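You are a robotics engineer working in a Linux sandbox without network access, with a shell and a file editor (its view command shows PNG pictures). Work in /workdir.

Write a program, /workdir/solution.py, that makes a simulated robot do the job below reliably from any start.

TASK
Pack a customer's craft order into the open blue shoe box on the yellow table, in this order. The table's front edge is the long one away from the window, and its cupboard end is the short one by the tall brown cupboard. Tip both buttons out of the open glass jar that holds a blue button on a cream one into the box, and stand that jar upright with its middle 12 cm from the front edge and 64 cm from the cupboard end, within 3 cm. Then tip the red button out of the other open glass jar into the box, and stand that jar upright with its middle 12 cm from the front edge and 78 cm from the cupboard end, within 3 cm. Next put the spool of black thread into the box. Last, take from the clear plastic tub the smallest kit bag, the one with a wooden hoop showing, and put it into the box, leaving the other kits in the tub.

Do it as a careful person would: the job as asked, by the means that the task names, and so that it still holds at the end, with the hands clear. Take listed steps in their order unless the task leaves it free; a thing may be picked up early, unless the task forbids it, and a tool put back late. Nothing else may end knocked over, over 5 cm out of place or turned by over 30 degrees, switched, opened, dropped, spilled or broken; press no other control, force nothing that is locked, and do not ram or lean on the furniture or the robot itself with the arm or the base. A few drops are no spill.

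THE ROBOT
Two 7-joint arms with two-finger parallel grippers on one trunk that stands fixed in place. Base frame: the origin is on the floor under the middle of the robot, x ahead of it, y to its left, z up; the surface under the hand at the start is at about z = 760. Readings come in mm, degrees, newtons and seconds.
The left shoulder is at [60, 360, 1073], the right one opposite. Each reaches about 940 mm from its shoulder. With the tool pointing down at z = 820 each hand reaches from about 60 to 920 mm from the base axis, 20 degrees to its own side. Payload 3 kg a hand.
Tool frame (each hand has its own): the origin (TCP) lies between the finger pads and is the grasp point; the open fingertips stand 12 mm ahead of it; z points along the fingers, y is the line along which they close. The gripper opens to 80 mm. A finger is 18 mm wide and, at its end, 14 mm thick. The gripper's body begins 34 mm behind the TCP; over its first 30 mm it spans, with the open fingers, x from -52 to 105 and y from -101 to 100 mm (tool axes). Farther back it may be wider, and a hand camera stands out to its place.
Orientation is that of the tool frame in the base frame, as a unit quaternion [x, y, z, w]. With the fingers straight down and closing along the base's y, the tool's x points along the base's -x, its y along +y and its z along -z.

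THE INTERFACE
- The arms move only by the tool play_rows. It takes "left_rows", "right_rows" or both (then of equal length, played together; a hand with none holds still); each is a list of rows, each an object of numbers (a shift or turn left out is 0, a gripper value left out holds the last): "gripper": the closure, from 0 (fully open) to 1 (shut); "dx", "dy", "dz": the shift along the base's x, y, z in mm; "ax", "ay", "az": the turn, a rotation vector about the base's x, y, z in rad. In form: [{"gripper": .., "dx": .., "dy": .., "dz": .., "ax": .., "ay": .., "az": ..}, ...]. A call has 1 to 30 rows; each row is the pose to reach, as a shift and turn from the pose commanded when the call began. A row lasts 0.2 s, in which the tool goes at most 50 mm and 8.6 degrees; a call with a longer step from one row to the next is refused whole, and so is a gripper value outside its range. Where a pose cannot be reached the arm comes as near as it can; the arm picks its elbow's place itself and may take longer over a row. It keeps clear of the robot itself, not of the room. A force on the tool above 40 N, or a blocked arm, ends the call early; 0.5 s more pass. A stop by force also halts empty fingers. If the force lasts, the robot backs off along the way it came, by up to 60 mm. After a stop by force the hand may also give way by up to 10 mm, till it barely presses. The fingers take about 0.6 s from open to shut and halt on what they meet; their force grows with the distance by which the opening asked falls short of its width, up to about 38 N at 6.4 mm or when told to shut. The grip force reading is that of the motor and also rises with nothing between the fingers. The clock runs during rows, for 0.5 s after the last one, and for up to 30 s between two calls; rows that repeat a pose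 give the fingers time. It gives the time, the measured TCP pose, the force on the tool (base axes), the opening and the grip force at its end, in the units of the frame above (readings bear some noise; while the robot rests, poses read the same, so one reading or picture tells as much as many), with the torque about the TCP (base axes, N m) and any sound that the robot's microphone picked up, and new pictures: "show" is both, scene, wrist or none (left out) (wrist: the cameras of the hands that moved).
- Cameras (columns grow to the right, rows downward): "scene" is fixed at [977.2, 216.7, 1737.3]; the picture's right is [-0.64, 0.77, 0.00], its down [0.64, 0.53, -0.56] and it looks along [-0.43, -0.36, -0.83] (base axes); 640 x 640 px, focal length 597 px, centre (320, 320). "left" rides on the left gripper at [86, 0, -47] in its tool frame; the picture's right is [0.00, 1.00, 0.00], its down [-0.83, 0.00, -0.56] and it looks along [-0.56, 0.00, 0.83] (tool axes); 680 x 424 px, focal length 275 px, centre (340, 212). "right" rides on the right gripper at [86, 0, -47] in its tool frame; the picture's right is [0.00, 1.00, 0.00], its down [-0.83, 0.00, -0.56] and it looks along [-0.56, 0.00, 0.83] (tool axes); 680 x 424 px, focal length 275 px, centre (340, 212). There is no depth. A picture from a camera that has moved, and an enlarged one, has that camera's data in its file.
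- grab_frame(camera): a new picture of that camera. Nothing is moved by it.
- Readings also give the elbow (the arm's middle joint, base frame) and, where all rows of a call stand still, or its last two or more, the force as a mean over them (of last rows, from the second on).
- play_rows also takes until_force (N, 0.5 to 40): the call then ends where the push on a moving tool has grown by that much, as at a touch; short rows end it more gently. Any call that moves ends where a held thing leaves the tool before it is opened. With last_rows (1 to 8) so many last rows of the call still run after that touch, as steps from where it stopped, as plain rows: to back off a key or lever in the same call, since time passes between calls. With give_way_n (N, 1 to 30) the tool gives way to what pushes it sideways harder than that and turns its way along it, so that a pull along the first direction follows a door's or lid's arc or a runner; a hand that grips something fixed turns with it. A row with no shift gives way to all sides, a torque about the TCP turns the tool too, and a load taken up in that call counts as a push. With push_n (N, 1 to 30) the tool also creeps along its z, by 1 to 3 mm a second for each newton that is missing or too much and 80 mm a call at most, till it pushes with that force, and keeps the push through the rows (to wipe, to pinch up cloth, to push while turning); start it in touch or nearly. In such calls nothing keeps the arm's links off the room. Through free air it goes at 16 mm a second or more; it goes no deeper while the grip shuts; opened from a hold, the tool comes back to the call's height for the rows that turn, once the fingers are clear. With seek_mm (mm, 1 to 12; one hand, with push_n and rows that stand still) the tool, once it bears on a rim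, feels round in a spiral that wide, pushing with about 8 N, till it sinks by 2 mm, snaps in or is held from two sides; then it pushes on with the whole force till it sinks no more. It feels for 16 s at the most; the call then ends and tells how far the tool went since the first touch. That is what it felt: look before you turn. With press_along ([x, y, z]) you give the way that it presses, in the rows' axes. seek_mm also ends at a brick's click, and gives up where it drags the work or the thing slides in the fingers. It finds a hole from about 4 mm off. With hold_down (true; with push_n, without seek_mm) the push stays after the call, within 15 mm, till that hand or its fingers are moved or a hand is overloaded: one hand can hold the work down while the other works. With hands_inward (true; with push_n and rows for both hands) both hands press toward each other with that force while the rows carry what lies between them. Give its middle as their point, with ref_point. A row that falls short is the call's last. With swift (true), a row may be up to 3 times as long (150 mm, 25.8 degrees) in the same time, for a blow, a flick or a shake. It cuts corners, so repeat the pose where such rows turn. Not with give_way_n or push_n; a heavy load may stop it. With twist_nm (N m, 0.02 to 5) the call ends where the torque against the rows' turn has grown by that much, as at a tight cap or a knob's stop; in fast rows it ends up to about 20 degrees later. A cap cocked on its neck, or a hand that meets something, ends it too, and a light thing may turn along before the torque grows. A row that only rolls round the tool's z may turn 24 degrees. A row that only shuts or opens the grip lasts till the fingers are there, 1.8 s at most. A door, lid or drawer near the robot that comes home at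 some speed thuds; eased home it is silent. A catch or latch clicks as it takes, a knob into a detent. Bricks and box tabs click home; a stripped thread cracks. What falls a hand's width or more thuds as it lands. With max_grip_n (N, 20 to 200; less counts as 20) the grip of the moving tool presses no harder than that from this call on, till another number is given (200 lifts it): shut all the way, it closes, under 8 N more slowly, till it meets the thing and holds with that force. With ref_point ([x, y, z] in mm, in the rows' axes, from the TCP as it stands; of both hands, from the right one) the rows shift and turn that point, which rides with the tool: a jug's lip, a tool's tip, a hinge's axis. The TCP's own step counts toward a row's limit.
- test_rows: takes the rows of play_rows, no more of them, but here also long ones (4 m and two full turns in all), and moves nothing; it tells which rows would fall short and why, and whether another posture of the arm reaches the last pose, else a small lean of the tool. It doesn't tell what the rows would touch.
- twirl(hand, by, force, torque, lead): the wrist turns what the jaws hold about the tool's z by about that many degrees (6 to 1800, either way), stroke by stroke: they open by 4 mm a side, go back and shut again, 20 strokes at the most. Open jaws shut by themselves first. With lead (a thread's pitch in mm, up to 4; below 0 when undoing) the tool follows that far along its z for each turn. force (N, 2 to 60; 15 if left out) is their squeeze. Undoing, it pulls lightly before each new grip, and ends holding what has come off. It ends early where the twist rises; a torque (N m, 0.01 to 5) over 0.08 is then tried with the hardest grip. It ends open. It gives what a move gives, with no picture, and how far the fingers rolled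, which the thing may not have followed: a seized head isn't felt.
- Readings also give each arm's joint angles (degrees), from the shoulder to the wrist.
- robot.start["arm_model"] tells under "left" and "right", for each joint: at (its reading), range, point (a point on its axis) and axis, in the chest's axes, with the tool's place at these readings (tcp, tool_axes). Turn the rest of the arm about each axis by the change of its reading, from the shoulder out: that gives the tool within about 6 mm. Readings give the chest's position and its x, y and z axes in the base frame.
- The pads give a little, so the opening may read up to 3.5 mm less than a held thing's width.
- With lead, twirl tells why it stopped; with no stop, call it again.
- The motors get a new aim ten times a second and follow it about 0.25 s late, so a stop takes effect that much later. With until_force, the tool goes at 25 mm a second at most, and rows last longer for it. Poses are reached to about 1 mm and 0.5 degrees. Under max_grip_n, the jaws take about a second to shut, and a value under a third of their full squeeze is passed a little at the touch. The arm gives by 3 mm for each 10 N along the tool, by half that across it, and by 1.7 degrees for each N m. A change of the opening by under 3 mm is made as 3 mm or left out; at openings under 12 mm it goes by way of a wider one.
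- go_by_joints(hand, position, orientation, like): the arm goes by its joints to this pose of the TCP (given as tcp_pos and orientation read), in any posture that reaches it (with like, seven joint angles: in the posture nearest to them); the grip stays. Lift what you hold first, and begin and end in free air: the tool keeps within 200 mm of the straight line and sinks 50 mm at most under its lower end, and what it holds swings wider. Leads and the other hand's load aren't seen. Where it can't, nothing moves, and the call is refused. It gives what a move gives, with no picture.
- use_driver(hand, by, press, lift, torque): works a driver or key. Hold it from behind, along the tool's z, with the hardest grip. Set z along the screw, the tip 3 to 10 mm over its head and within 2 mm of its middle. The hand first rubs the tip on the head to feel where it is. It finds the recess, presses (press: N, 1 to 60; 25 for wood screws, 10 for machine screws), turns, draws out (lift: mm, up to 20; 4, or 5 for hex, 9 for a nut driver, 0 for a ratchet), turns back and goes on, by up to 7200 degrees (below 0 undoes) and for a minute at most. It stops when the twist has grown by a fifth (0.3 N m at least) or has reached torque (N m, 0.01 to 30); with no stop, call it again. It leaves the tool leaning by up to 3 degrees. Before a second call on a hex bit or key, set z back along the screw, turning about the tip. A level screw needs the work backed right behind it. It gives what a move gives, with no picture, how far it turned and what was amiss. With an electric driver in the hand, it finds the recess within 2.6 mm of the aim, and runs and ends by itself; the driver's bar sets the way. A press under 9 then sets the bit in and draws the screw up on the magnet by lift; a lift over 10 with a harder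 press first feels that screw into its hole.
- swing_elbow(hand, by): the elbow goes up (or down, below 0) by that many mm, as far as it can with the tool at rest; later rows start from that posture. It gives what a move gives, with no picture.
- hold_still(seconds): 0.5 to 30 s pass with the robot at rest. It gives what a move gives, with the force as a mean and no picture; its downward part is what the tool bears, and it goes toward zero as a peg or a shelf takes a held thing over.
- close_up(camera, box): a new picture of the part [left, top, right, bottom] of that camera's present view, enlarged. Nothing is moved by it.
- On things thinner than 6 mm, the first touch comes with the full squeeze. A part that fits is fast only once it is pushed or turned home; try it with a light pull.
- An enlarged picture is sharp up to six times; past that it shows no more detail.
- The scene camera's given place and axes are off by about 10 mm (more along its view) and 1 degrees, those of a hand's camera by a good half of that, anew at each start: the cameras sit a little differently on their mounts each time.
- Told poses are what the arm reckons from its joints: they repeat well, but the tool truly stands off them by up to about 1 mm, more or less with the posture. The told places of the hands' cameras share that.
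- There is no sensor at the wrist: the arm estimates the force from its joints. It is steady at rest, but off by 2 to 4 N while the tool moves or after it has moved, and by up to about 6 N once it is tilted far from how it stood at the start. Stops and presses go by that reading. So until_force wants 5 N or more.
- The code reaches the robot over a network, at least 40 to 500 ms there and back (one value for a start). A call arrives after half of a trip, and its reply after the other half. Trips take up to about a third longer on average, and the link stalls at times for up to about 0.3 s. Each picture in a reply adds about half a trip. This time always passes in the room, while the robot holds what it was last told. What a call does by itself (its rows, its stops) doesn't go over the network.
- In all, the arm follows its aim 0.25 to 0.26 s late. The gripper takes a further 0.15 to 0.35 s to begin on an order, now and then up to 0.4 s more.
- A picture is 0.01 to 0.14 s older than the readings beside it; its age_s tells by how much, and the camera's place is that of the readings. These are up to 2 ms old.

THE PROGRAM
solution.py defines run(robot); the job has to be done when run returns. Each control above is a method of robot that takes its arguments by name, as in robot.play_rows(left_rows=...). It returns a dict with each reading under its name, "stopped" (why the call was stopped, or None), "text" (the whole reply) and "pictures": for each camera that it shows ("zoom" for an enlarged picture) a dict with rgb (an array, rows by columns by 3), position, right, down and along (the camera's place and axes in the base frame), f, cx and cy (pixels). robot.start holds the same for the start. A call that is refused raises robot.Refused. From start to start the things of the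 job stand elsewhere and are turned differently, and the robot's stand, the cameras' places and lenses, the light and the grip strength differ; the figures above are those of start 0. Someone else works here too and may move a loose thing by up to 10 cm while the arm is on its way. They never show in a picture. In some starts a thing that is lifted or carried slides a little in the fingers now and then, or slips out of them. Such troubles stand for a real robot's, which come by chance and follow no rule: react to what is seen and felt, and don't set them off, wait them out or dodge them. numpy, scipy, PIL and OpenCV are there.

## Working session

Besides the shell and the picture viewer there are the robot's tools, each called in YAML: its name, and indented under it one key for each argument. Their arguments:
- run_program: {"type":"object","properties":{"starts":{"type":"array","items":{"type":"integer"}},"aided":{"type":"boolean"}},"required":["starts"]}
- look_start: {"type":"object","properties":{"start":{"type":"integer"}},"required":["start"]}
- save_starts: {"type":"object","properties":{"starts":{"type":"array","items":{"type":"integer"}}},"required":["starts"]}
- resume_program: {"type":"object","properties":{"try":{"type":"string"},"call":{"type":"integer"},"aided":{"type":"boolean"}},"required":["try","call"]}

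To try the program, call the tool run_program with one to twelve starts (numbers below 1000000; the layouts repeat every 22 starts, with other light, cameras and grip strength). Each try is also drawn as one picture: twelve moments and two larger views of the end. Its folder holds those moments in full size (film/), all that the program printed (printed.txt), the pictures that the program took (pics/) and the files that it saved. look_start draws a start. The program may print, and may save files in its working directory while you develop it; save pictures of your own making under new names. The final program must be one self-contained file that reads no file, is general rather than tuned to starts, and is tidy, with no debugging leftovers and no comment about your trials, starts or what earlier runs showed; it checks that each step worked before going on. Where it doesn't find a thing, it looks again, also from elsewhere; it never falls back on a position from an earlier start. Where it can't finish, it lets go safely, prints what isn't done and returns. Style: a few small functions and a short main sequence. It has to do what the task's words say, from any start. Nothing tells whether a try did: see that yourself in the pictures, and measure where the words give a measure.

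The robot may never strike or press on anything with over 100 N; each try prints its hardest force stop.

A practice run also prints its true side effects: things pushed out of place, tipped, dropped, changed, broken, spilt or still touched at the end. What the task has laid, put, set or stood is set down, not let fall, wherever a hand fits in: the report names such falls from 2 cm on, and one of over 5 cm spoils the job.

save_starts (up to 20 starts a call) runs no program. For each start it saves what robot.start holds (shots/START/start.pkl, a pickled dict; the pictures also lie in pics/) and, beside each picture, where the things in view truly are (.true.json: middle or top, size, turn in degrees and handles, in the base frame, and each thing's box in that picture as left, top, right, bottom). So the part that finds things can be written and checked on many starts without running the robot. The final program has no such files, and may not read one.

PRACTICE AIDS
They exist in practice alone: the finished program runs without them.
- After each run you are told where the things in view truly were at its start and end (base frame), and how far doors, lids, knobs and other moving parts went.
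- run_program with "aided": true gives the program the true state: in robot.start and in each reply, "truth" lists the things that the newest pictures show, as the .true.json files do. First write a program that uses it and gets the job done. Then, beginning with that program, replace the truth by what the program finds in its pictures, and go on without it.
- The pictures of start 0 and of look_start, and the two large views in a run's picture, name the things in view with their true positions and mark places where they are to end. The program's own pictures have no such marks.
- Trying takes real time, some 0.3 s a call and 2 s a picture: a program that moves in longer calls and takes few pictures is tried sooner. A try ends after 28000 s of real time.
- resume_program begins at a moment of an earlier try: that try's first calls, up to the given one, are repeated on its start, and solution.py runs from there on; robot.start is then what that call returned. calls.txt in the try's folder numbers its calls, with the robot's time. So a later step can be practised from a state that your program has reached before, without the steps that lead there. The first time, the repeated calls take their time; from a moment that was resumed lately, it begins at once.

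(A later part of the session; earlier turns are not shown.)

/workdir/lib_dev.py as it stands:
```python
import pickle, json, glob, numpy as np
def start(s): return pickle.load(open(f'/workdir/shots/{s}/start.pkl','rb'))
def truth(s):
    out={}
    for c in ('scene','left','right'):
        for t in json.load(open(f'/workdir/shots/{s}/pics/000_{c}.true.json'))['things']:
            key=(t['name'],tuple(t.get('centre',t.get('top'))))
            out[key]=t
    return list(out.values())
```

View /workdir/v/hands.png

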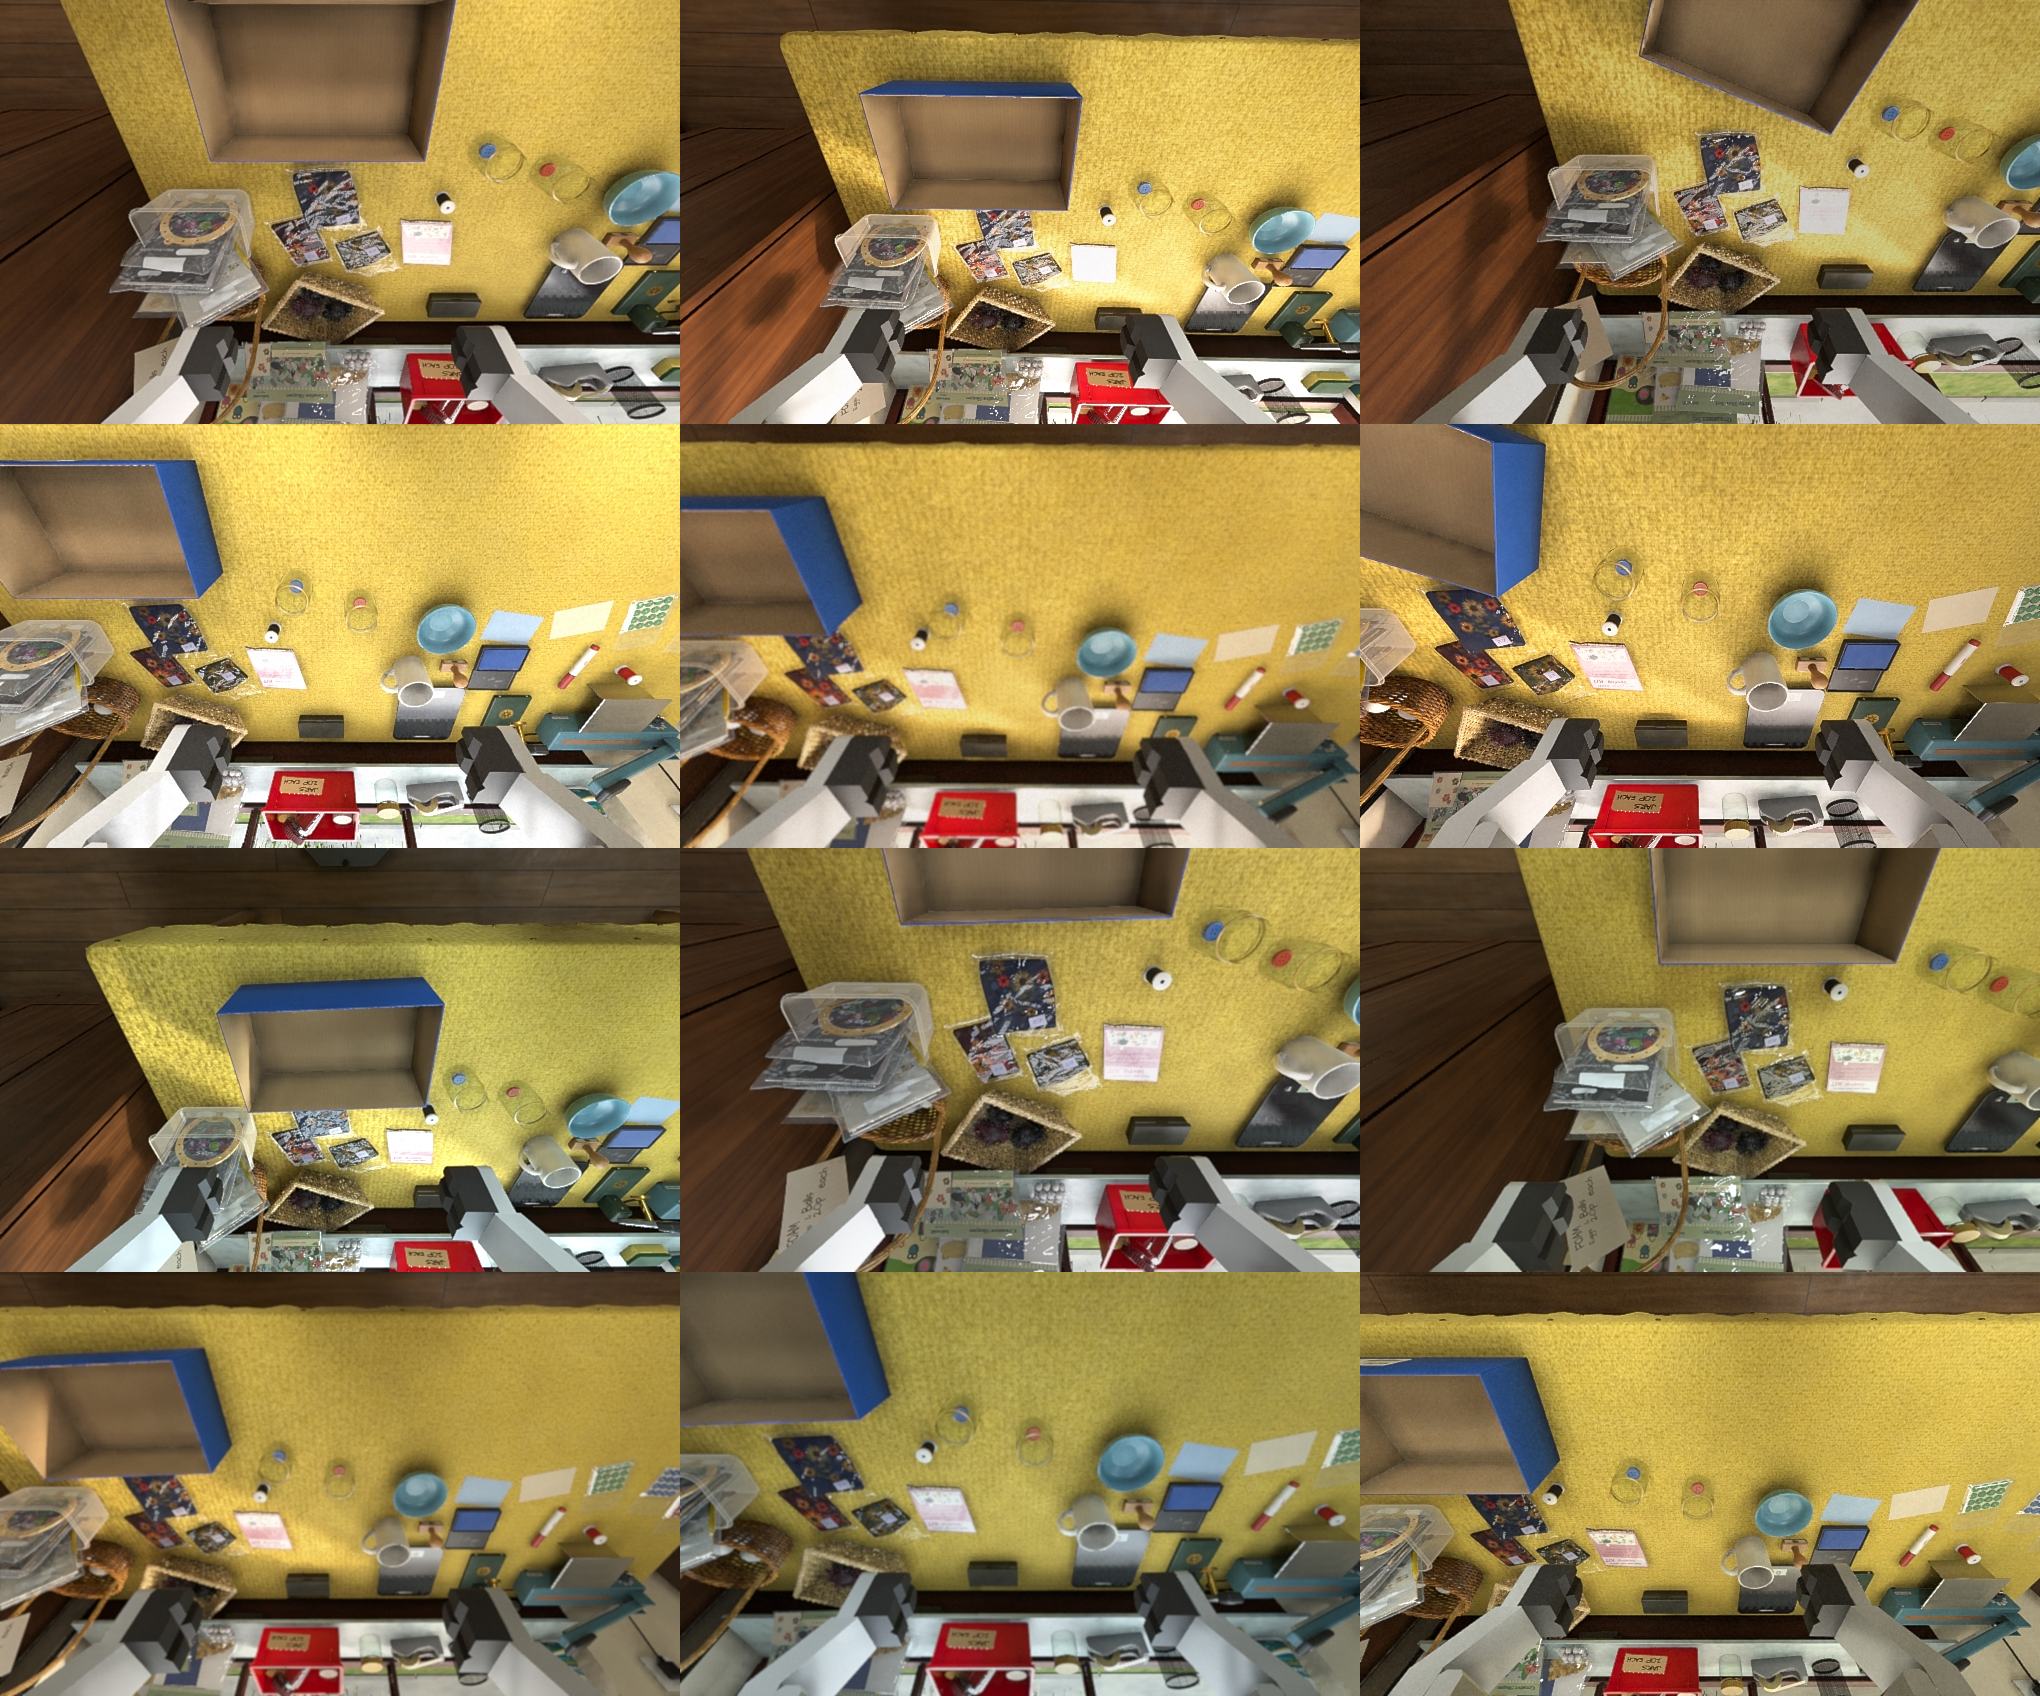

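```bash
cd /workdir
cat > base.py <<'E'
import pickle
import numpy as np
from scipy.spatial.transform import Rotation as Rot

def unit(v):
    v = np.asarray(v, float)
    return v / np.linalg.norm(v)

def frame(z, x):
    z = unit(z); x = np.asarray(x, float); x = unit(x - z * (x @ z))
    return np.column_stack([x, np.cross(z, x), z])

def rot(axis, deg):
    return Rot.from_rotvec(unit(axis) * np.radians(deg)).as_matrix()

DOWN = frame([0, 0, -1], [-1, 0, 0])
CAM = np.array([86., 0, -47]); 

class Arm:
    def __init__(s, robot, side):
        s.robot, s.side = robot, side
        s.take(robot.start)
    def take(s, r):
        s.r = r
        s.p = np.array(r[s.side + '_tcp_pos']); s.R = Rot.from_quat(r[s.side + '_orientation']).as_matrix()
        s.gap = r[s.side + '_finger_gap']; s.F = np.array(r[s.side + '_contact_force']); s.q = r[s.side + '_joint angles']
        return r
    def path(s, way, step=40, turn=7.5):
        out = []; p, R = s.p, s.R
        for q, Q in way:
            q = np.asarray(q, float)
            rv = Rot.from_matrix(Q @ R.T).as_rotvec()
            n = int(max(1, np.ceil(np.linalg.norm(q - p) / step), np.ceil(np.degrees(np.linalg.norm(rv)) / turn)))
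            out += [(p + (q - p) * i / n, Rot.from_rotvec(rv * i / n).as_matrix() @ R) for i in range(1, n + 1)]
            p, R = q, Q
        return out
    def rows(s, poses, grip=None):
        rows = []
        for p, R in poses:
            row = dict(zip(('dx', 'dy', 'dz', 'ax', 'ay', 'az'), map(float, [*(p - s.p), *Rot.from_matrix(R @ s.R.T).as_rotvec()])))
            if grip is not None: row['gripper'] = grip
            rows.append(row)
        return rows
    def go(s, *way, step=40, turn=7.5, grip=None, **kw):
        poses = s.path(way, step, turn)
        for i in range(0, len(poses), 30):
            r = s.take(s.robot.play_rows(**{s.side + '_rows': s.rows(poses[i:i + 30], grip)}, **kw))
            if r['stopped']: break
        err = np.linalg.norm(s.p - poses[-1][0]); aerr = np.degrees(Rot.from_matrix(s.R @ poses[-1][1].T).magnitude())
        print(f"{s.side} t={r['time_s']} p={s.p} err={err:.1f}/{aerr:.1f} F={s.F} gap={s.gap} q={s.q} stop={r['stopped']}")
        return r
    def grip(s, gap, **kw):
        r = s.take(s.robot.play_rows(**{s.side + '_rows': [{'gripper': float(1 - gap / 80)}]}, **kw))
        print(f"{s.side} grip {gap}: gap={s.gap} gf={r[s.side+'_grip_force']} F={s.F} stop={r['stopped']}")
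        return r
    def shot(s, name, cam=None, box=None):
        cam = cam or s.side
        r = s.robot.close_up(camera=cam, box=box) if box else s.robot.grab_frame(camera=cam)
        pic = r['pictures']['zoom' if box else cam]
        pickle.dump(dict(pic=pic, p=s.p, R=s.R, gap=s.gap, truth=r.get('truth'), text=r['text']), open(name + '.pkl', 'wb'))
        return pic

def aim(eye, target, up):
    """Tool pose whose camera sits at eye and looks at target with the picture's top towards up."""
    along = unit(np.subtract(target, eye)); down = -np.asarray(up, float); down = unit(down - along * (down @ along))
    C = np.column_stack([np.cross(down, along), down, along])
    T = np.column_stack([[0, 1, 0], [-0.8277, 0, -0.5612], [-0.5612, 0, 0.8277]])
    R = C @ T.T
    R = Rot.from_matrix(R).as_matrix()
    return np.asarray(eye, float) - R @ CAM, R
E
cat > e1.py <<'E'
def run(robot):
    L, R = Arm(robot, 'left'), Arm(robot, 'right')
    print(robot.start.get('truth'))
    R.shot('r0')
    R.go(aim([560, -400, 1100], [770, -414, 900], [-1, 0, 0])); R.shot('r1'); print(R.r['text'])
    R.go(aim([570, -410, 990], [770, -414, 900], [0, 0, -1])); R.shot('r2')
    R.go(([600, -300, 1150], DOWN))
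    R.go(aim([760, -130, 1020], [780, -414, 920], [0, 0, -1])); R.shot('r3'); R.shot('r3z', box=[200,100,480,330])
    R.shot('s3', cam='scene')
    R.go(([700, -250, 1200], rot([0,0,1],-90) @ DOWN))
    R.go(([770, -410, 1110], rot([0,0,1],-90) @ DOWN)); R.shot('r4')
    R.shot('s4', cam='scene')
    R.go(([550, -250, 1200], DOWN))
    L.go(aim([570, 150, 1000], [650, 120, 800], [-1, 0, 0])); L.shot('l1')
    L.go(aim([500, 170, 880], [650, 120, 810], [0, 0, -1])); L.shot('l2')
    L.shot('s5', cam='scene')
    print(robot.test_rows(left_rows=[{'dx':100,'dz':50},{'dx':600,'dz':50}])['text'])
E
cat base.py e1.py > solution.py
```

```text
(no output)
```

run_program:
  starts: [0]
  aided: true

```text
start 0: the program ran to its end; ended at 21 s after 21 calls; force stops 0; side effects: none; picture: runs/002_start0/film.png
truly, at the start (base frame, mm): tall jam jar middle [650.0, 120.0, 804.0], turned -90.0 degrees; shoe box middle [542.0, -140.0, 818.0], turned 83.0 degrees; coat button middle [650.0, 120.0, 771.0], turned -90.0 degrees; yellow table top [550.0, 320.0, 760.0], turned -90.0 degrees; tall jam jar middle [690.0, 250.0, 804.0], turned -90.0 degrees; coat button middle [690.0, 250.0, 766.0], turned -90.0 degrees; thread spool middle [771.0, 38.0, 781.0], turned -11.0 degrees; stock shoe box top [542.0, -140.0, 764.0], turned 83.0 degrees; dream catcher kit middle [759.0, -414.0, 860.0], turned -90.0 degrees
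truly, at the end (base frame, mm): tall jam jar middle [650.0, 120.0, 804.0], turned -90.0 degrees; shoe box middle [542.0, -140.0, 818.0], turned 83.0 degrees; coat button middle [650.0, 120.0, 771.0], turned -90.0 degrees; coat button middle [650.0, 120.0, 766.0], turned -90.0 degrees; yellow table top [550.0, 320.0, 760.0], turned -90.0 degrees; tall jam jar middle [690.0, 250.0, 804.0], turned -90.0 degrees; coat button middle [690.0, 250.0, 766.0], turned -90.0 degrees; thread spool middle [771.0, 38.0, 781.0], turned -11.0 degrees; stock shoe box top [542.0, -140.0, 764.0], turned 83.0 degrees; dream catcher kit middle [759.0, -414.0, 860.0], turned -90.0 degrees; pink sewing kit middle [877.0, 54.0, 764.0], turned -90.0 degrees; weighing bowl middle [735.0, 430.0, 783.0], turned -90.0 degrees; navy fabric pack middle [763.0, -168.0, 773.0], turned -85.0 degrees; bead mug middle [870.0, 360.0, 807.0], turned -90.0 degrees; olive fabric pack middle [915.0, -84.0, 766.0], turned -68.0 degrees; colouring kit middle [813.0, -384.0, 891.0], turned -91.0 degrees
z': [764.0, 769.0]}, {'name': 'thread spool', 'centre': [771.0, 38.0, 781.0], 'size': [28.0, 28.0, 43.0], 'yaw': -11.0, 'tilt': 0, 'foot_top_z': [760.0, 803.0]}, {'name': 'stock shoe box', 'top': [542.0, -140.0, 764.0], 'size': [304.0, 184.0], 'yaw': 83.0}, {'name': 'dream catcher kit', 'centre': [759.0, -414.0, 860.0], 'size': [162.0, 24.0, 193.0], 'yaw': -90.0, 'tilt': 8, 'foot_top_z': [763.0, 957.0]}]
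right t=3.0 p=[ 654.3 -401.2 1071.9] err=0.9/0.2 F=[ 0.4 -0.3  2. ] gap=80.0 q=[3.4, 2.2, -6.7, 119.3, -4.2, 46.1, -1.3] stop=None
time_s: 3.0
left_tcp_pos: [504.7, 267.9, 1171.2]
left_orientation: [0.0, 1.0, 0.0, 0.0]
left_contact_force: [0.4, 0.9, -0.2]
left_torque: [-0.12, 0.0, -0.1]
left_finger_gap: 80.0
left_grip_force: 0.0
left_joint angles: [4.8, -19.3, 6.0, 124.3, 2.1, 74.9, 9.9]
left_elbow: [31.9, 354.1, 1398.1]
right_tcp_pos: [654.3, -401.2, 1071.9]
right_orientation: [-0.005, 0.994, -0.035, 0.106]
right_contact_force: [0.4, -0.3, 2.0]
right_torque: [-0.06, 0.06, 0.11]
right_finger_gap: 80.0
right_grip_force: 0.0
right_joint angles: [3.4, 2.2, -6.7, 119.3, -4.2, 46.1, -1.3]
right_elbow: [155.1, -364.0, 1386.1]
right joints allow a turn about the tool's z of: [120.0, -200.0]
chest position: [-0.1, 0.1, 1073.1]
chest axes: [[1.0, 0.0, 0.0], [0.0, 1.0, 0.0], [0.0, 0.0, 1.0]]
right t=4.4 p=[ 667.9 -412.4  995.7] err=0.7/0.4 F=[ 1.8 -0.8  0.9] gap=80.0 q=[-0.4, 7.6, -3.1, 133.7, 14.3, 7.3, -15.7] stop=None
right t=6.2 p=[ 599.3 -299.7 1150.2] err=0.8/0.7 F=[ 1.5  0.3 -0.2] gap=80.0 q=[8.7, -3.6, -2.1, 111.1, -0.6, 72.2, 6.5] stop=None
right t=9.4 p=[ 767.1 -226.8 1033.7] err=0.4/0.4 F=[ 3.  -2.8  0.6] gap=80.0 q=[24.3, 40.5, -7.2, 67.9, -30.5, 83.0, 111.4] stop=None
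right t=11.2 p=[ 700.4 -249.1 1198.8] err=1.6/0.6 F=[ 0.5 -0.1 -1. ] gap=80.0 q=[11.1, 17.1, -1.5, 77.0, 0.2, 85.6, 99.3] stop=None
right t=12.7 p=[ 769.4 -410.4 1110.6] err=0.9/0.3 F=[ 1.2 -0.8  0.5] gap=80.0 q=[-0.1, 30.5, -5.9, 69.8, 3.5, 79.9, 84.2] stop=None
right t=16.0 p=[ 550.2 -250.1 1199.6] err=0.5/0.3 F=[1.8 0.6 1.5] gap=80.0 q=[7.3, -10.9, 4.9, 111.9, 0.7, 79.0, 12.0] stop=None
left t=18.5 p=[643.4 140.4 935.8] err=0.5/0.3 F=[0.5 1.4 0. ] gap=80.0 q=[8.8, 26.9, 10.0, 100.8, 8.2, 62.5, 12.6] stop=None
left t=20.6 p=[592.8 139.1 886.6] err=0.9/0.5 F=[ 0.1 -0.2 -0.4] gap=80.0 q=[33.4, 19.2, -13.0, 140.2, -12.8, -11.3, 17.4] stop=None
left hand would fall short: row 2 (row 2: the arm is stretched; short by 257.0 mm and 0.0 degrees; no clear posture reaches the last pose from here)
```

```bash
cd /workdir; ls runs/002_start0 runs/002_start0/pics; cat runs/002_start0/calls.txt | head -30; cat > mont.py <<'E'
import sys, pickle, numpy as np, cv2
from PIL import Image
def load(p):
    if p.endswith('.pkl'): return pickle.load(open(p,'rb'))['pic']['rgb']
    return np.array(Image.open(p).convert('RGB'))
def mont(ims, out, cols=2, scale=1.0):
    ims=[cv2.resize(i,None,fx=scale,fy=scale,interpolation=cv2.INTER_CUBIC if scale>1 else cv2.INTER_AREA) if scale!=1 else i for i in ims]
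    ims=[np.dstack([i]*3) if i.ndim==2 else i for i in ims]
    h=max(i.shape[0] for i in ims); w=max(i.shape[1] for i in ims)
    M=np.zeros((h*((len(ims)+cols-1)//cols),w*cols,3),np.uint8)
    for k,i in enumerate(ims): M[h*(k//cols):h*(k//cols)+i.shape[0], w*(k%cols):w*(k%cols)+i.shape[1]]=i
    Image.fromarray(M).save(out)
if __name__=='__main__':
    mont([load(p) for p in sys.argv[4:]], sys.argv[1], int(sys.argv[2]), float(sys.argv[3]))
E
D=runs/002_start0; python3 mont.py v/a.png 2 1.3 $D/{r1,r2,r3,r4,l1,l2}.pkl;  python3 mont.py v/b.png 2 1 $D/{r3z,s3,s4,s5}.pkl
```

```text
runs/002_start0:
calls.txt
film
film.png
l1.pkl
l2.pkl
pics
printed.txt
r0.pkl
r1.pkl
r2.pkl
r3.pkl
r3z.pkl
r4.pkl
s3.pkl
s4.pkl
s5.pkl
solution.py

runs/002_start0/pics:
000_left.json
000_left.png
000_right.json
000_right.png
000_scene.json
000_scene.png
001_right.json
001_right.png
003_right.json
003_right.png
005_right.json
005_right.png
009_right.json
009_right.png
010_zoom.json
010_zoom.png
011_scene.json
011_scene.png
014_right.json
014_right.png
015_scene.json
015_scene.png
019_left.json
019_left.png
021_left.json
021_left.png
022_scene.json
022_scene.png
1 0.1 s grab_frame
2 3.0 s play_rows
3 3.1 s grab_frame
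4 4.4 s play_rows
5 4.4 s grab_frame
6 6.2 s play_rows
7 9.4 s play_rows
8 9.4 s grab_frame
9 9.5 s close_up
10 9.6 s grab_frame
11 11.2 s play_rows
12 12.7 s play_rows
13 12.8 s grab_frame
14 12.8 s grab_frame
15 16.0 s play_rows
16 18.5 s play_rows
17 18.6 s grab_frame
18 20.6 s play_rows
19 20.6 s grab_frame
20 20.7 s grab_frame
21 20.8 s test_rows
```

View /workdir/v/a.png

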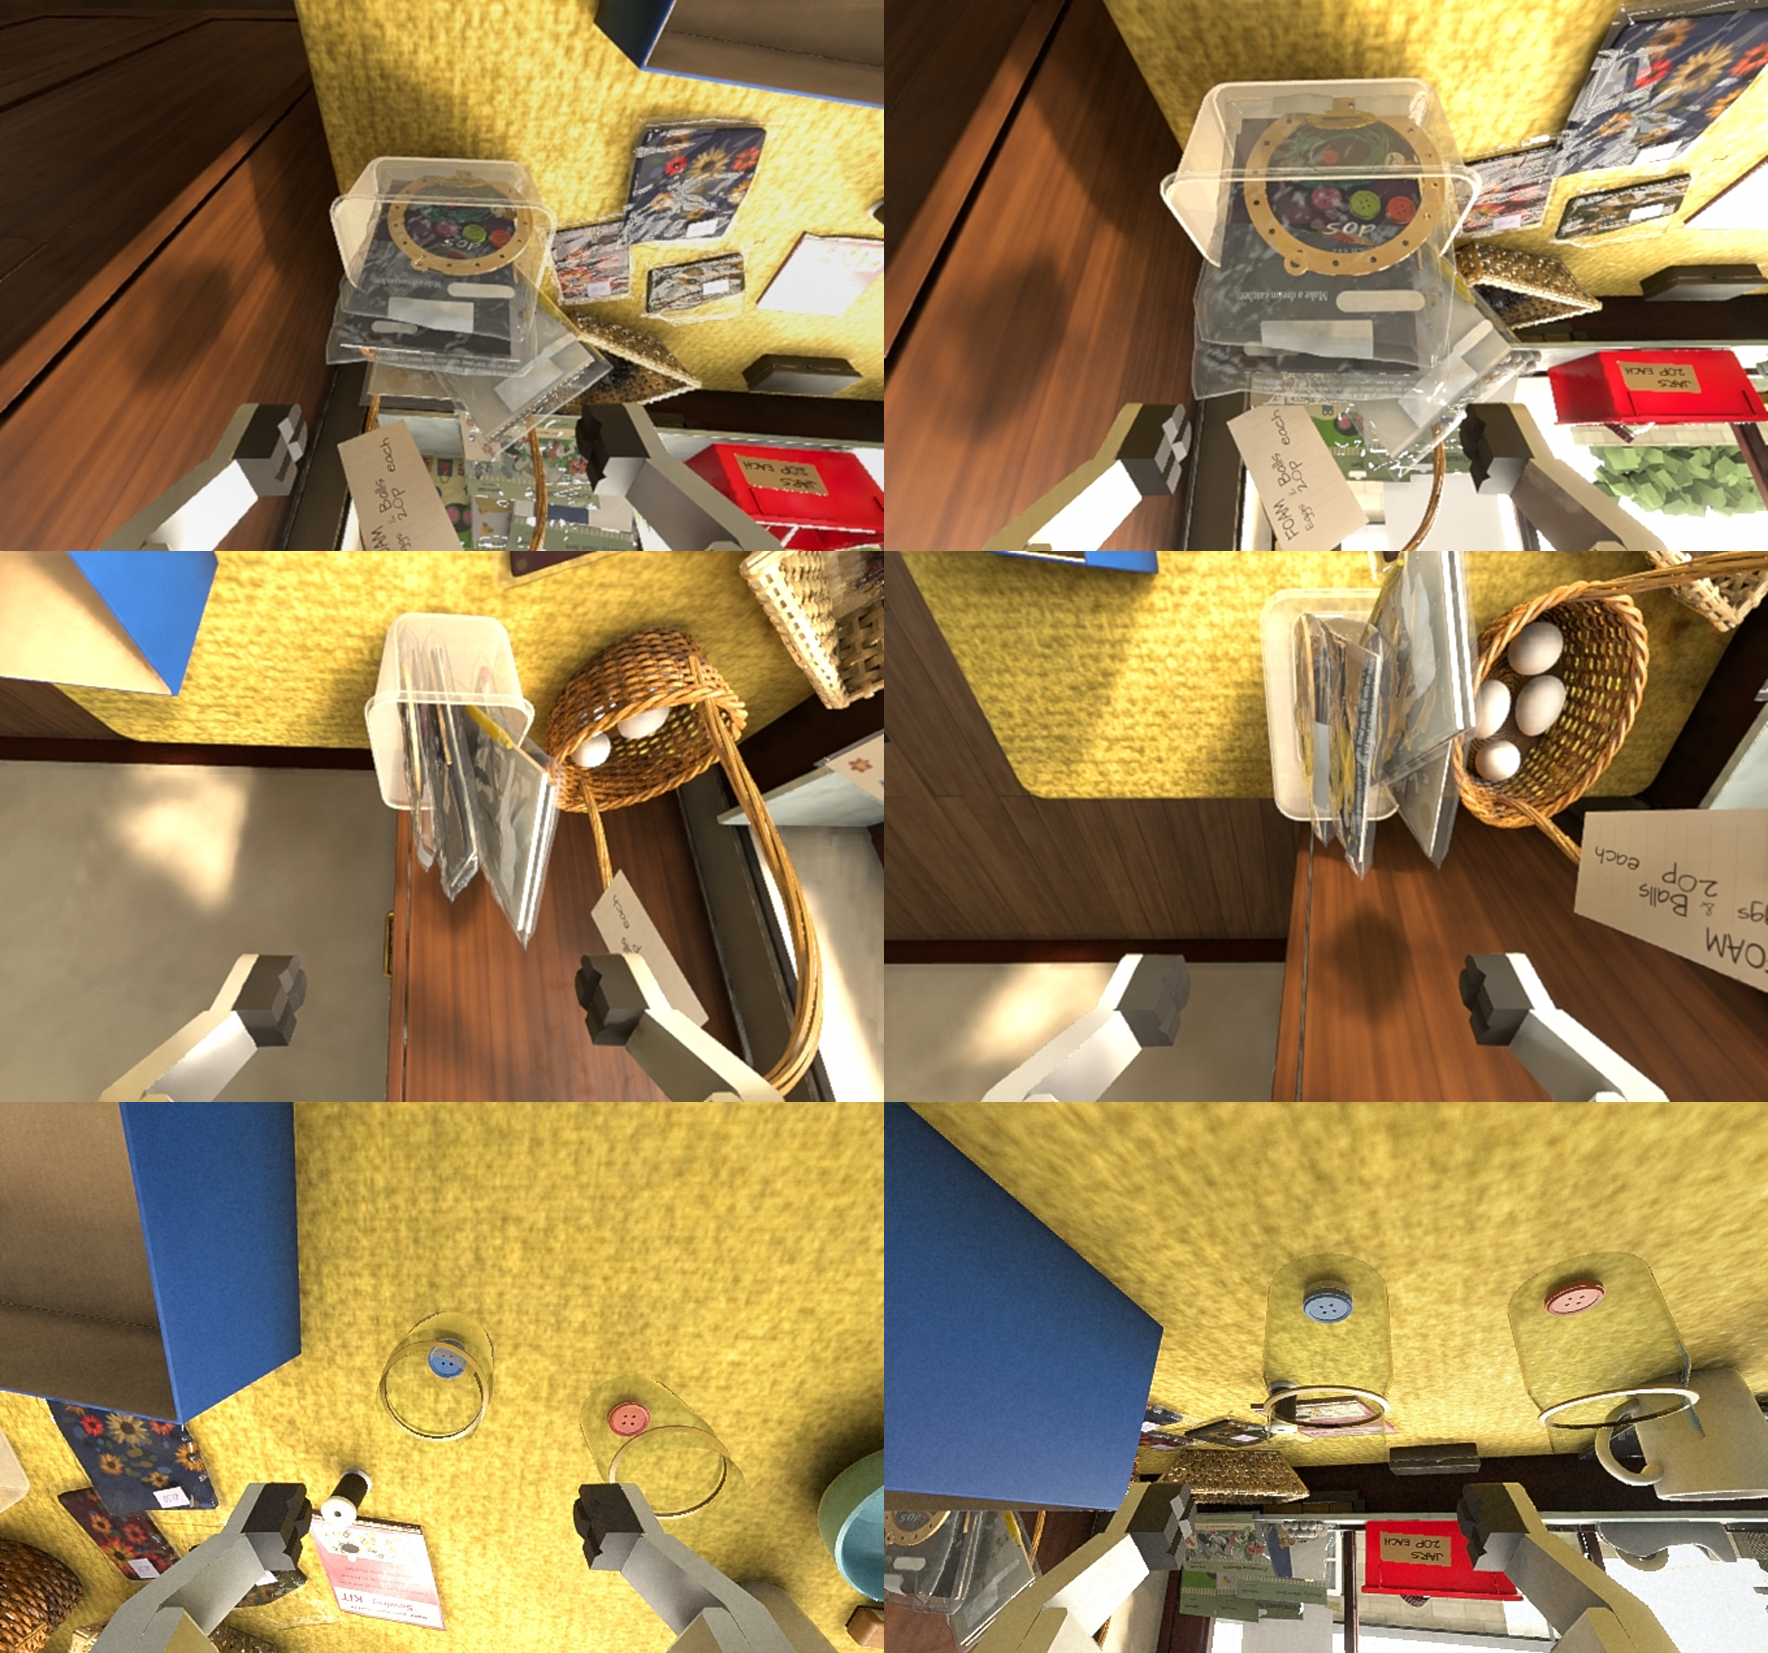

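View /workdir/v/b.png

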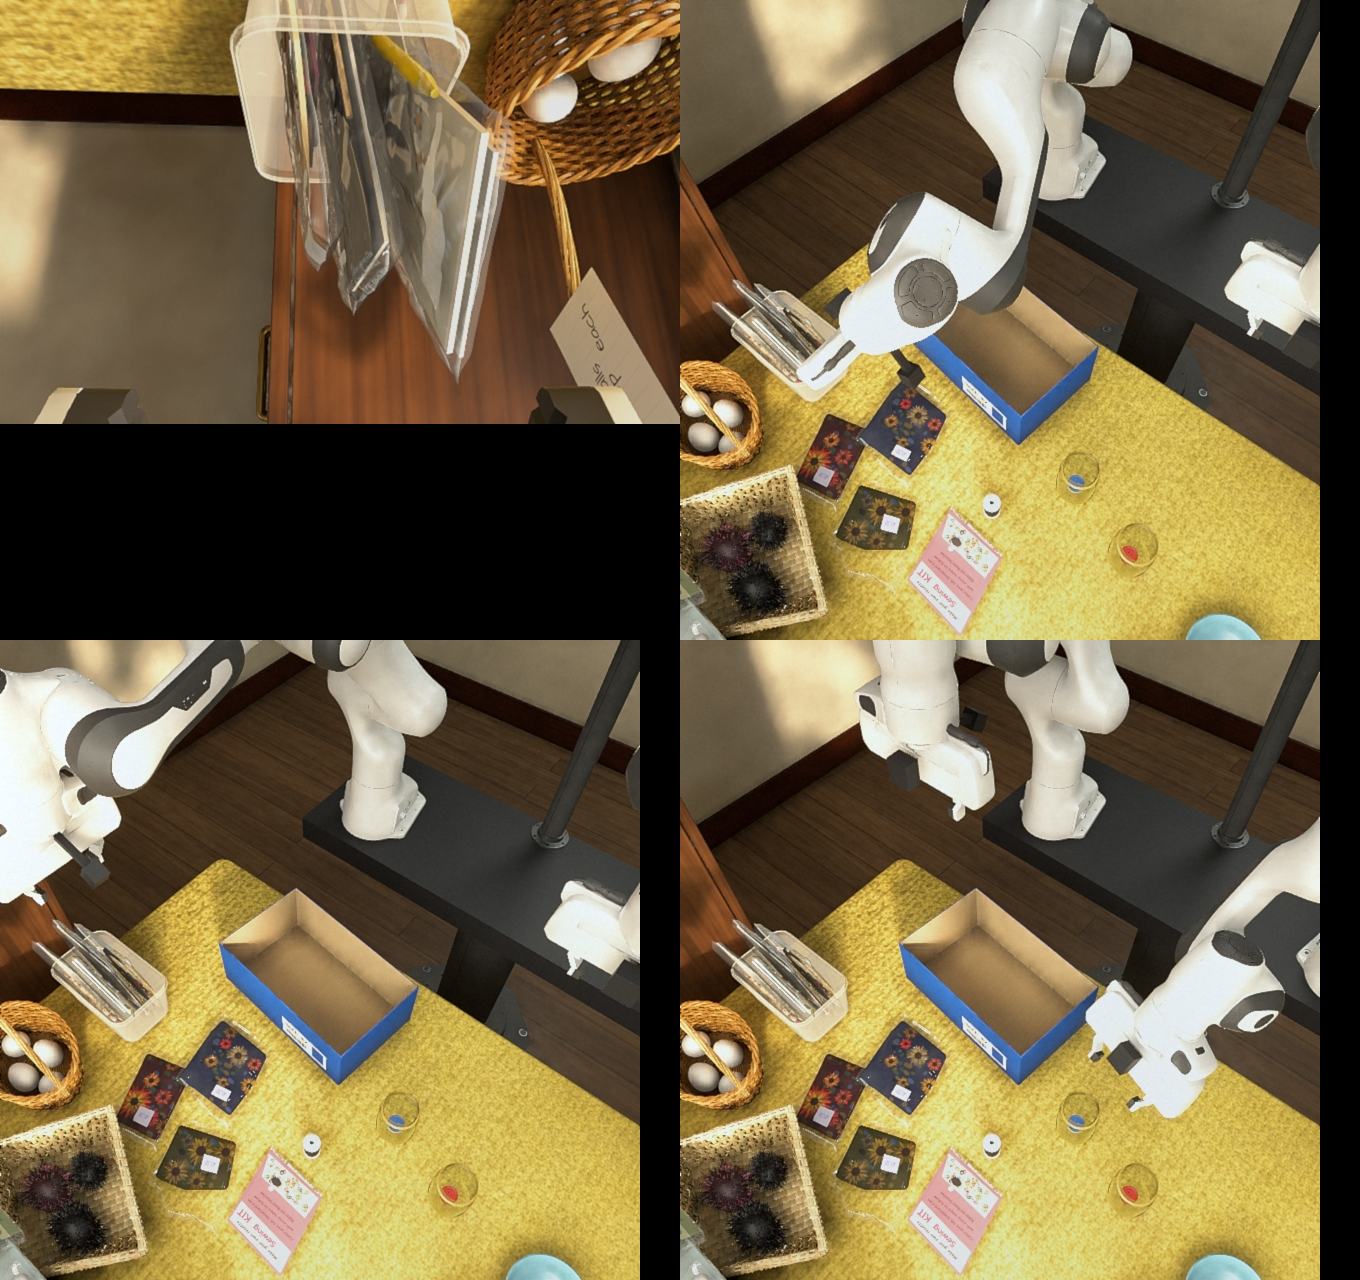

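```bash
cd /workdir; cat > cal_dev.py <<'E'
import pickle, time, itertools, numpy as np, cv2
from scipy.optimize import least_squares
from scipy.spatial.transform import Rotation as Rot
class View:
    def __init__(s, pic, fix=np.zeros(6)):
        s.pic=pic; s.rgb=pic['rgb']; s.f=pic['f']; s.c=np.array([pic['cx'],pic['cy']])
        A=np.column_stack([pic['right'],pic['down'],pic['along']])
        s.o=pic['position']+A@fix[:3]; s.A=A@Rot.from_rotvec(fix[3:]).as_matrix()
    def rays(s,uv):
        uv=np.asarray(uv,float)
        d=np.concatenate([(uv+0.5-s.c)/s.f,np.ones(uv.shape[:-1]+(1,))],-1)@s.A.T
        return d/np.linalg.norm(d,axis=-1,keepdims=True)
    def px(s,P):
        q=(np.asarray(P,float)-s.o)@s.A
        return q[...,:2]/np.maximum(q[...,2:],1e-3)*s.f+s.c-0.5
    def on(s,uv,z):
        d=s.rays(uv); return s.o+d*((z-s.o[2])/d[...,2:])
    def warp(s,P):
        uv=s.px(P).astype(np.float32); return cv2.remap(s.rgb,uv[...,0],uv[...,1],cv2.INTER_CUBIC)
def tri(views,uvs):
    A=np.zeros((3,3)); b=np.zeros(3)
    for v,uv in zip(views,uvs):
        d=v.rays(uv); M=np.eye(3)-np.outer(d,d); A+=M; b+=M@v.o
    P=np.linalg.solve(A,b); return P.round(1), [np.linalg.norm(v.px(P)-uv).round(1) for v,uv in zip(views,uvs)]
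def calib(pics):
    sift=cv2.SIFT_create(3000,contrastThreshold=0.02)
    K=[sift.detectAndCompute(cv2.cvtColor(p['rgb'],cv2.COLOR_RGB2GRAY),None) for p in pics]
    M=[]
    for i,j in itertools.combinations(range(len(pics)),2):
        m=[a for a,b in cv2.BFMatcher().knnMatch(K[i][1],K[j][1],k=2) if a.distance<0.75*b.distance]
        a=np.array([K[i][0][x.queryIdx].pt for x in m])-0.25; b=np.array([K[j][0][x.trainIdx].pt for x in m])-0.25
        M.append((i,j,a,b))
    def res(x,split=False):
        V=[View(p,x*[1,1,1,.001,.001,.001]) for p in pics]; out=[]
        for i,j,a,b in M:
            if not len(a): out.append(np.zeros(0)); continue
            da,db=V[i].rays(a),V[j].rays(b); t=V[j].o-V[i].o; t/=np.linalg.norm(t)
            out.append(np.sum(np.cross(da,db)*t,1)/np.hypot(np.linalg.norm(np.cross(da,t),axis=1),np.linalg.norm(np.cross(db,t),axis=1))*V[0].f)
        return out if split else np.concatenate(out+[x/20])
    x=np.zeros(6)
    for sc in (3,1,.4): x=least_squares(res,x,loss='cauchy',f_scale=sc).x
    for (i,j,a,b),r,r0 in zip(M,res(x,True),res(x*0,True)):
        g=np.abs(r)<1
        if g.sum(): print(i,j,len(r),g.sum(),np.median(np.abs(r[g])).round(2),np.median(np.abs(r0[g])).round(2))
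    return x*[1,1,1,.001,.001,.001]
if __name__=='__main__':
    D='runs/002_start0/'
    P=[pickle.load(open(D+n+'.pkl','rb'))['pic'] for n in ('r0','r1','r2','r3','r4')]
    t=time.time(); x=calib(P); print(x[:3],np.degrees(x[3:]),time.time()-t)
    np.save('fix0r.npy',x)
    x=calib(P[:3]); print(x[:3],np.degrees(x[3:]))
    from mont import mont
    x=np.load('fix0r.npy')
    ys,hs=np.meshgrid(np.arange(130,-130,-0.4),np.arange(160,-110,-0.4))
    up=np.array([np.sin(np.radians(8)),0,np.cos(np.radians(8))])
    G=np.array([759,-414,860.])+ys[...,None]*np.array([0,1,0])+hs[...,None]*up
    ims=[]
    for p in P[:3]:
        im=View(p,x).warp(G).copy()
        cv2.rectangle(im,(int((130-81)/.4),int((160-96.5)/.4)),(int((130+81)/.4),int((160+96.5)/.4)),(0,255,0),1)
        ims.append(im)
    mont(ims,'v/a.png',3)
E
python3 cal_dev.py; python3 -c "
import pickle
for n in ('r1','r2','r3','r4'):
    for t in pickle.load(open(f'runs/002_start0/{n}.pkl','rb'))['truth']:
        if n=='r3': print(t)
"
```

```text
0 1 171 123 0.09 0.55
0 2 63 19 0.15 0.24
0 3 52 19 0.12 0.71
0 4 83 54 0.09 3.95
1 2 251 183 0.09 0.16
1 3 179 149 0.07 0.72
1 4 247 207 0.07 2.44
2 3 88 46 0.13 0.53
2 4 67 15 0.09 2.05
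3 4 204 162 0.07 0.4
[-0.61461224 -1.62044354 -6.90641311] [0.51332726 0.05518185 0.2146417 ] 1.3518102169036865
0 1 171 123 0.08 0.55
0 2 63 20 0.09 0.24
1 2 251 181 0.08 0.16
[ 6.44672888 -2.35539954 -6.89004518] [0.36708653 0.08037593 0.38418784]
{'name': 'tall jam jar', 'centre': [650.0, 120.0, 804.0], 'size': [66.0, 66.0, 88.0], 'yaw': -90.0, 'tilt': 0, 'foot_top_z': [760.0, 848.0]}
{'name': 'shoe box', 'centre': [542.0, -140.0, 818.0], 'size': [311.0, 191.0, 116.0], 'yaw': 83.0, 'tilt': 0, 'foot_top_z': [760.0, 876.0]}
{'name': 'coat button', 'centre': [650.0, 120.0, 771.0], 'size': [28.0, 28.0, 5.0], 'yaw': -90.0, 'tilt': 0, 'foot_top_z': [769.0, 774.0]}
{'name': 'yellow table', 'top': [550.0, 320.0, 760.0], 'size': [1560.0, 280.0], 'yaw': -90.0}
{'name': 'tall jam jar', 'centre': [690.0, 250.0, 804.0], 'size': [66.0, 66.0, 88.0], 'yaw': -90.0, 'tilt': 0, 'foot_top_z': [760.0, 848.0]}
{'name': 'coat button', 'centre': [690.0, 250.0, 766.0], 'size': [28.0, 28.0, 5.0], 'yaw': -90.0, 'tilt': 0, 'foot_top_z': [764.0, 769.0]}
{'name': 'thread spool', 'centre': [771.0, 38.0, 781.0], 'size': [28.0, 28.0, 43.0], 'yaw': -11.0, 'tilt': 0, 'foot_top_z': [760.0, 803.0]}
{'name': 'stock shoe box', 'top': [542.0, -140.0, 764.0], 'size': [304.0, 184.0], 'yaw': 83.0}
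{'name': 'dream catcher kit', 'centre': [759.0, -414.0, 860.0], 'size': [162.0, 24.0, 193.0], 'yaw': -90.0, 'tilt': 8, 'foot_top_z': [763.0, 957.0]}
{'name': 'colouring kit', 'centre': [813.0, -384.0, 891.0], 'size': [213.0, 24.0, 258.0], 'yaw': -91.0, 'tilt': 15, 'foot_top_z': [742.0, 1039.0]}
{'name': 'scratch art kit', 'centre': [783.0, -418.0, 867.0], 'size': [166.0, 24.0, 208.0], 'yaw': -91.0, 'tilt': 8, 'foot_top_z': [762.0, 972.0]}
{'name': 'lolly stick kit', 'centre': [829.0, -420.0, 871.0], 'size': [117.0, 24.0, 217.0], 'yaw': -89.0, 'tilt': 8, 'foot_top_z': [762.0, 980.0]}
{'name': 'navy fabric pack', 'centre': [763.0, -168.0, 773.0], 'size': [148.0, 163.0, 12.0], 'yaw': -85.0, 'tilt': 6, 'foot_top_z': [758.0, 789.0]}
{'name': 'red fabric pack', 'centre': [875.0, -235.0, 766.0], 'size': [113.0, 161.0, 12.0], 'yaw': -72.0, 'tilt': 0, 'foot_top_z': [760.0, 773.0]}
{'name': 'handwritten price card', 'centre': [959.0, -453.0, 1021.0], 'size': [140.0, 161.0, 1.0], 'yaw': -90.0, 'tilt': 90, 'foot_top_z': [936.0, 1107.0]}
{'name': 'clear plastic tub', 'centre': [783.0, -417.0, 809.0], 'size': [188.0, 118.0, 98.0], 'yaw': -90.0, 'tilt': 0, 'foot_top_z': [760.0, 858.0]}
```

View /workdir/v/a.png

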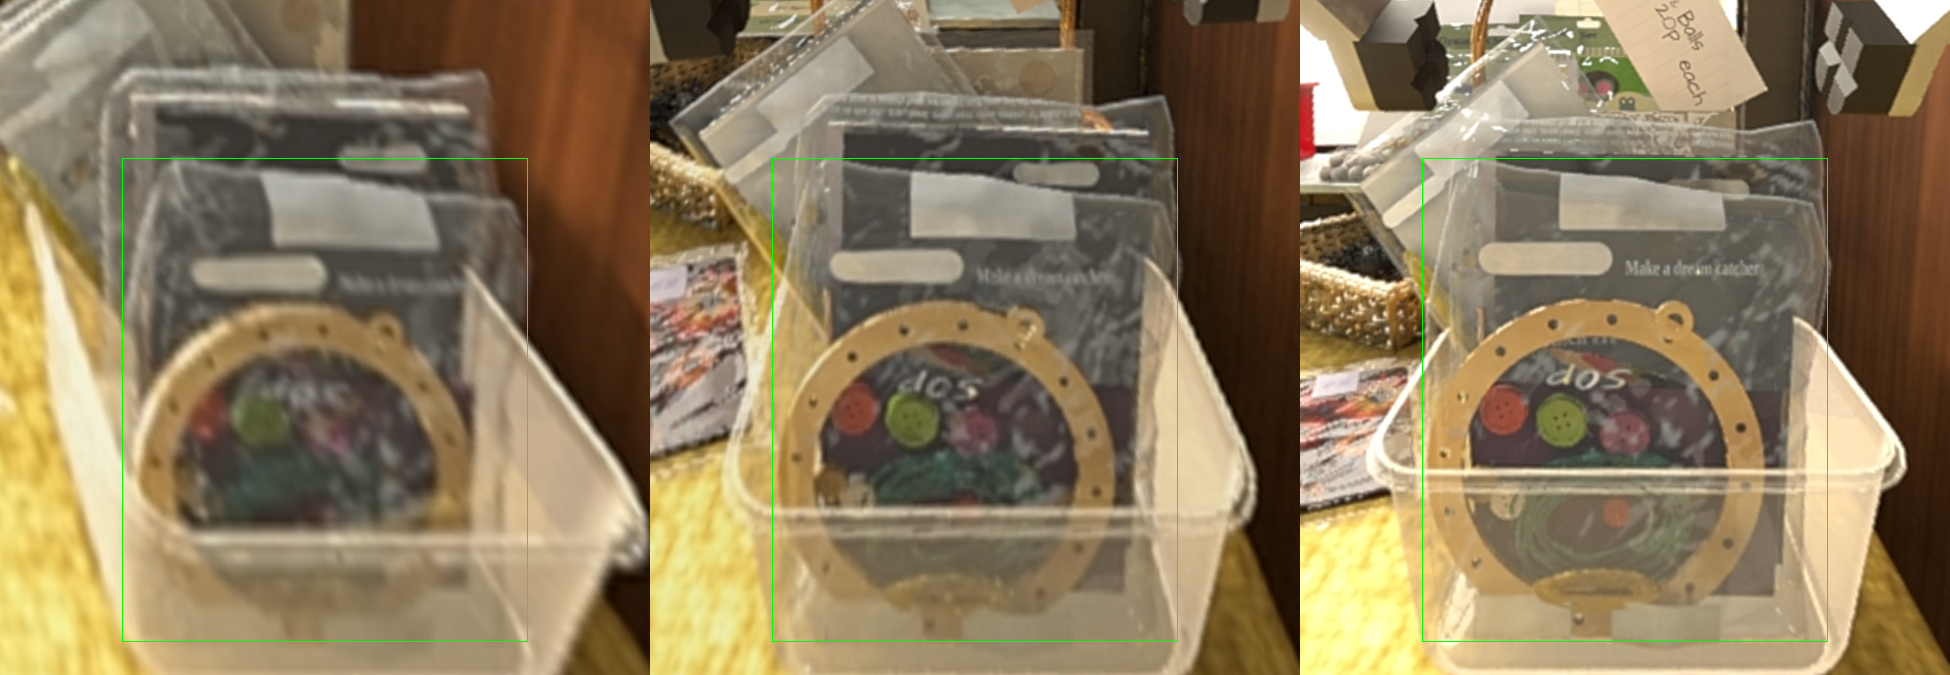

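```bash
cd /workdir; cat > t1.py <<'E'
from cal_dev import *
from mont import mont
D='runs/002_start0/'
ld=lambda n:pickle.load(open(D+n+'.pkl','rb'))['pic']
x=np.load('fix0r.npy')
ys,zs=np.meshgrid(np.arange(-250,-530,-0.5),np.arange(1060,860,-0.5))
ims=[]
for n in ('r1','r2'):
    G=np.dstack([813+(zs-891)*.158,ys,zs])
    im=View(ld(n),x).warp(G).copy()
    for z in range(880,1060,20): cv2.putText(im,f'- {z}',(0,(1060-z)*2+4),0,.4,(0,255,0))
    for y in range(-280,-530,-40): cv2.putText(im,f'|{y}',((-250-y)*2-2,12),0,.4,(0,255,0))
    ims.append(im)
# jar profile
lp=[pickle.load(open('shots/0/start.pkl','rb'))['pictures']['left'],ld('l1'),ld('l2')]
v=View(ld('l2'))
ys,zs=np.meshgrid(np.arange(56,-56,-0.2),np.arange(870,750,-0.3))
u=np.array([150,-50,0.]);u/=np.linalg.norm(u); w=np.cross([0,0,1],u)
ims.append(v.warp(np.array([650,120,0])+ys[...,None]*w+zs[...,None]*np.array([0,0,1])))
xs,ys=np.meshgrid(np.arange(-56,56,0.2),np.arange(-40,40,0.2))
ims.append(View(ld('l1')).warp(np.dstack([650+ys,120+xs,xs*0+848])))
mont(ims,'v/a.png',2)
V=[View(ld(n),x) for n in ('r3','r4')]
# cupboard
for uv in [(1312-884,822-551),(1330-884,850-551)]:
    print(V[1].on(np.array(uv)/1.3,0))
print(tri(V,[np.array((396,808-551))/1.3,np.array((1313-884,822-551))/1.3]))
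for uv in [(1313-884,822-551),(1274-884,1100-551)]:
    d=V[1].rays(np.array(uv)/1.3); print(V[1].o,d)
for uv in [(397,808-551),(387,1100-551)]:
    d=V[0].rays(np.array(uv)/1.3); print(V[0].o,d)
E
python3 t1.py
```

```text
[  719.42325109 -1068.45257281     0.        ]
[  789.75593911 -1204.68248562     0.        ]
(array([ 745.8, -516.3,  857.3]), [np.float64(7.5), np.float64(8.7)])
[ 769.28347788 -320.10269609 1163.52819363] [-0.03322446 -0.54065597 -0.84058745]
[ 769.28347788 -320.10269609 1163.52819363] [-0.11462176 -0.93847604 -0.32576766]
[ 759.79556303 -122.6066429  1021.56221362] [-0.05686463 -0.92111064 -0.38512545]
[ 759.79556303 -122.6066429  1021.56221362] [-0.05646034 -0.9525412   0.2991279 ]
```

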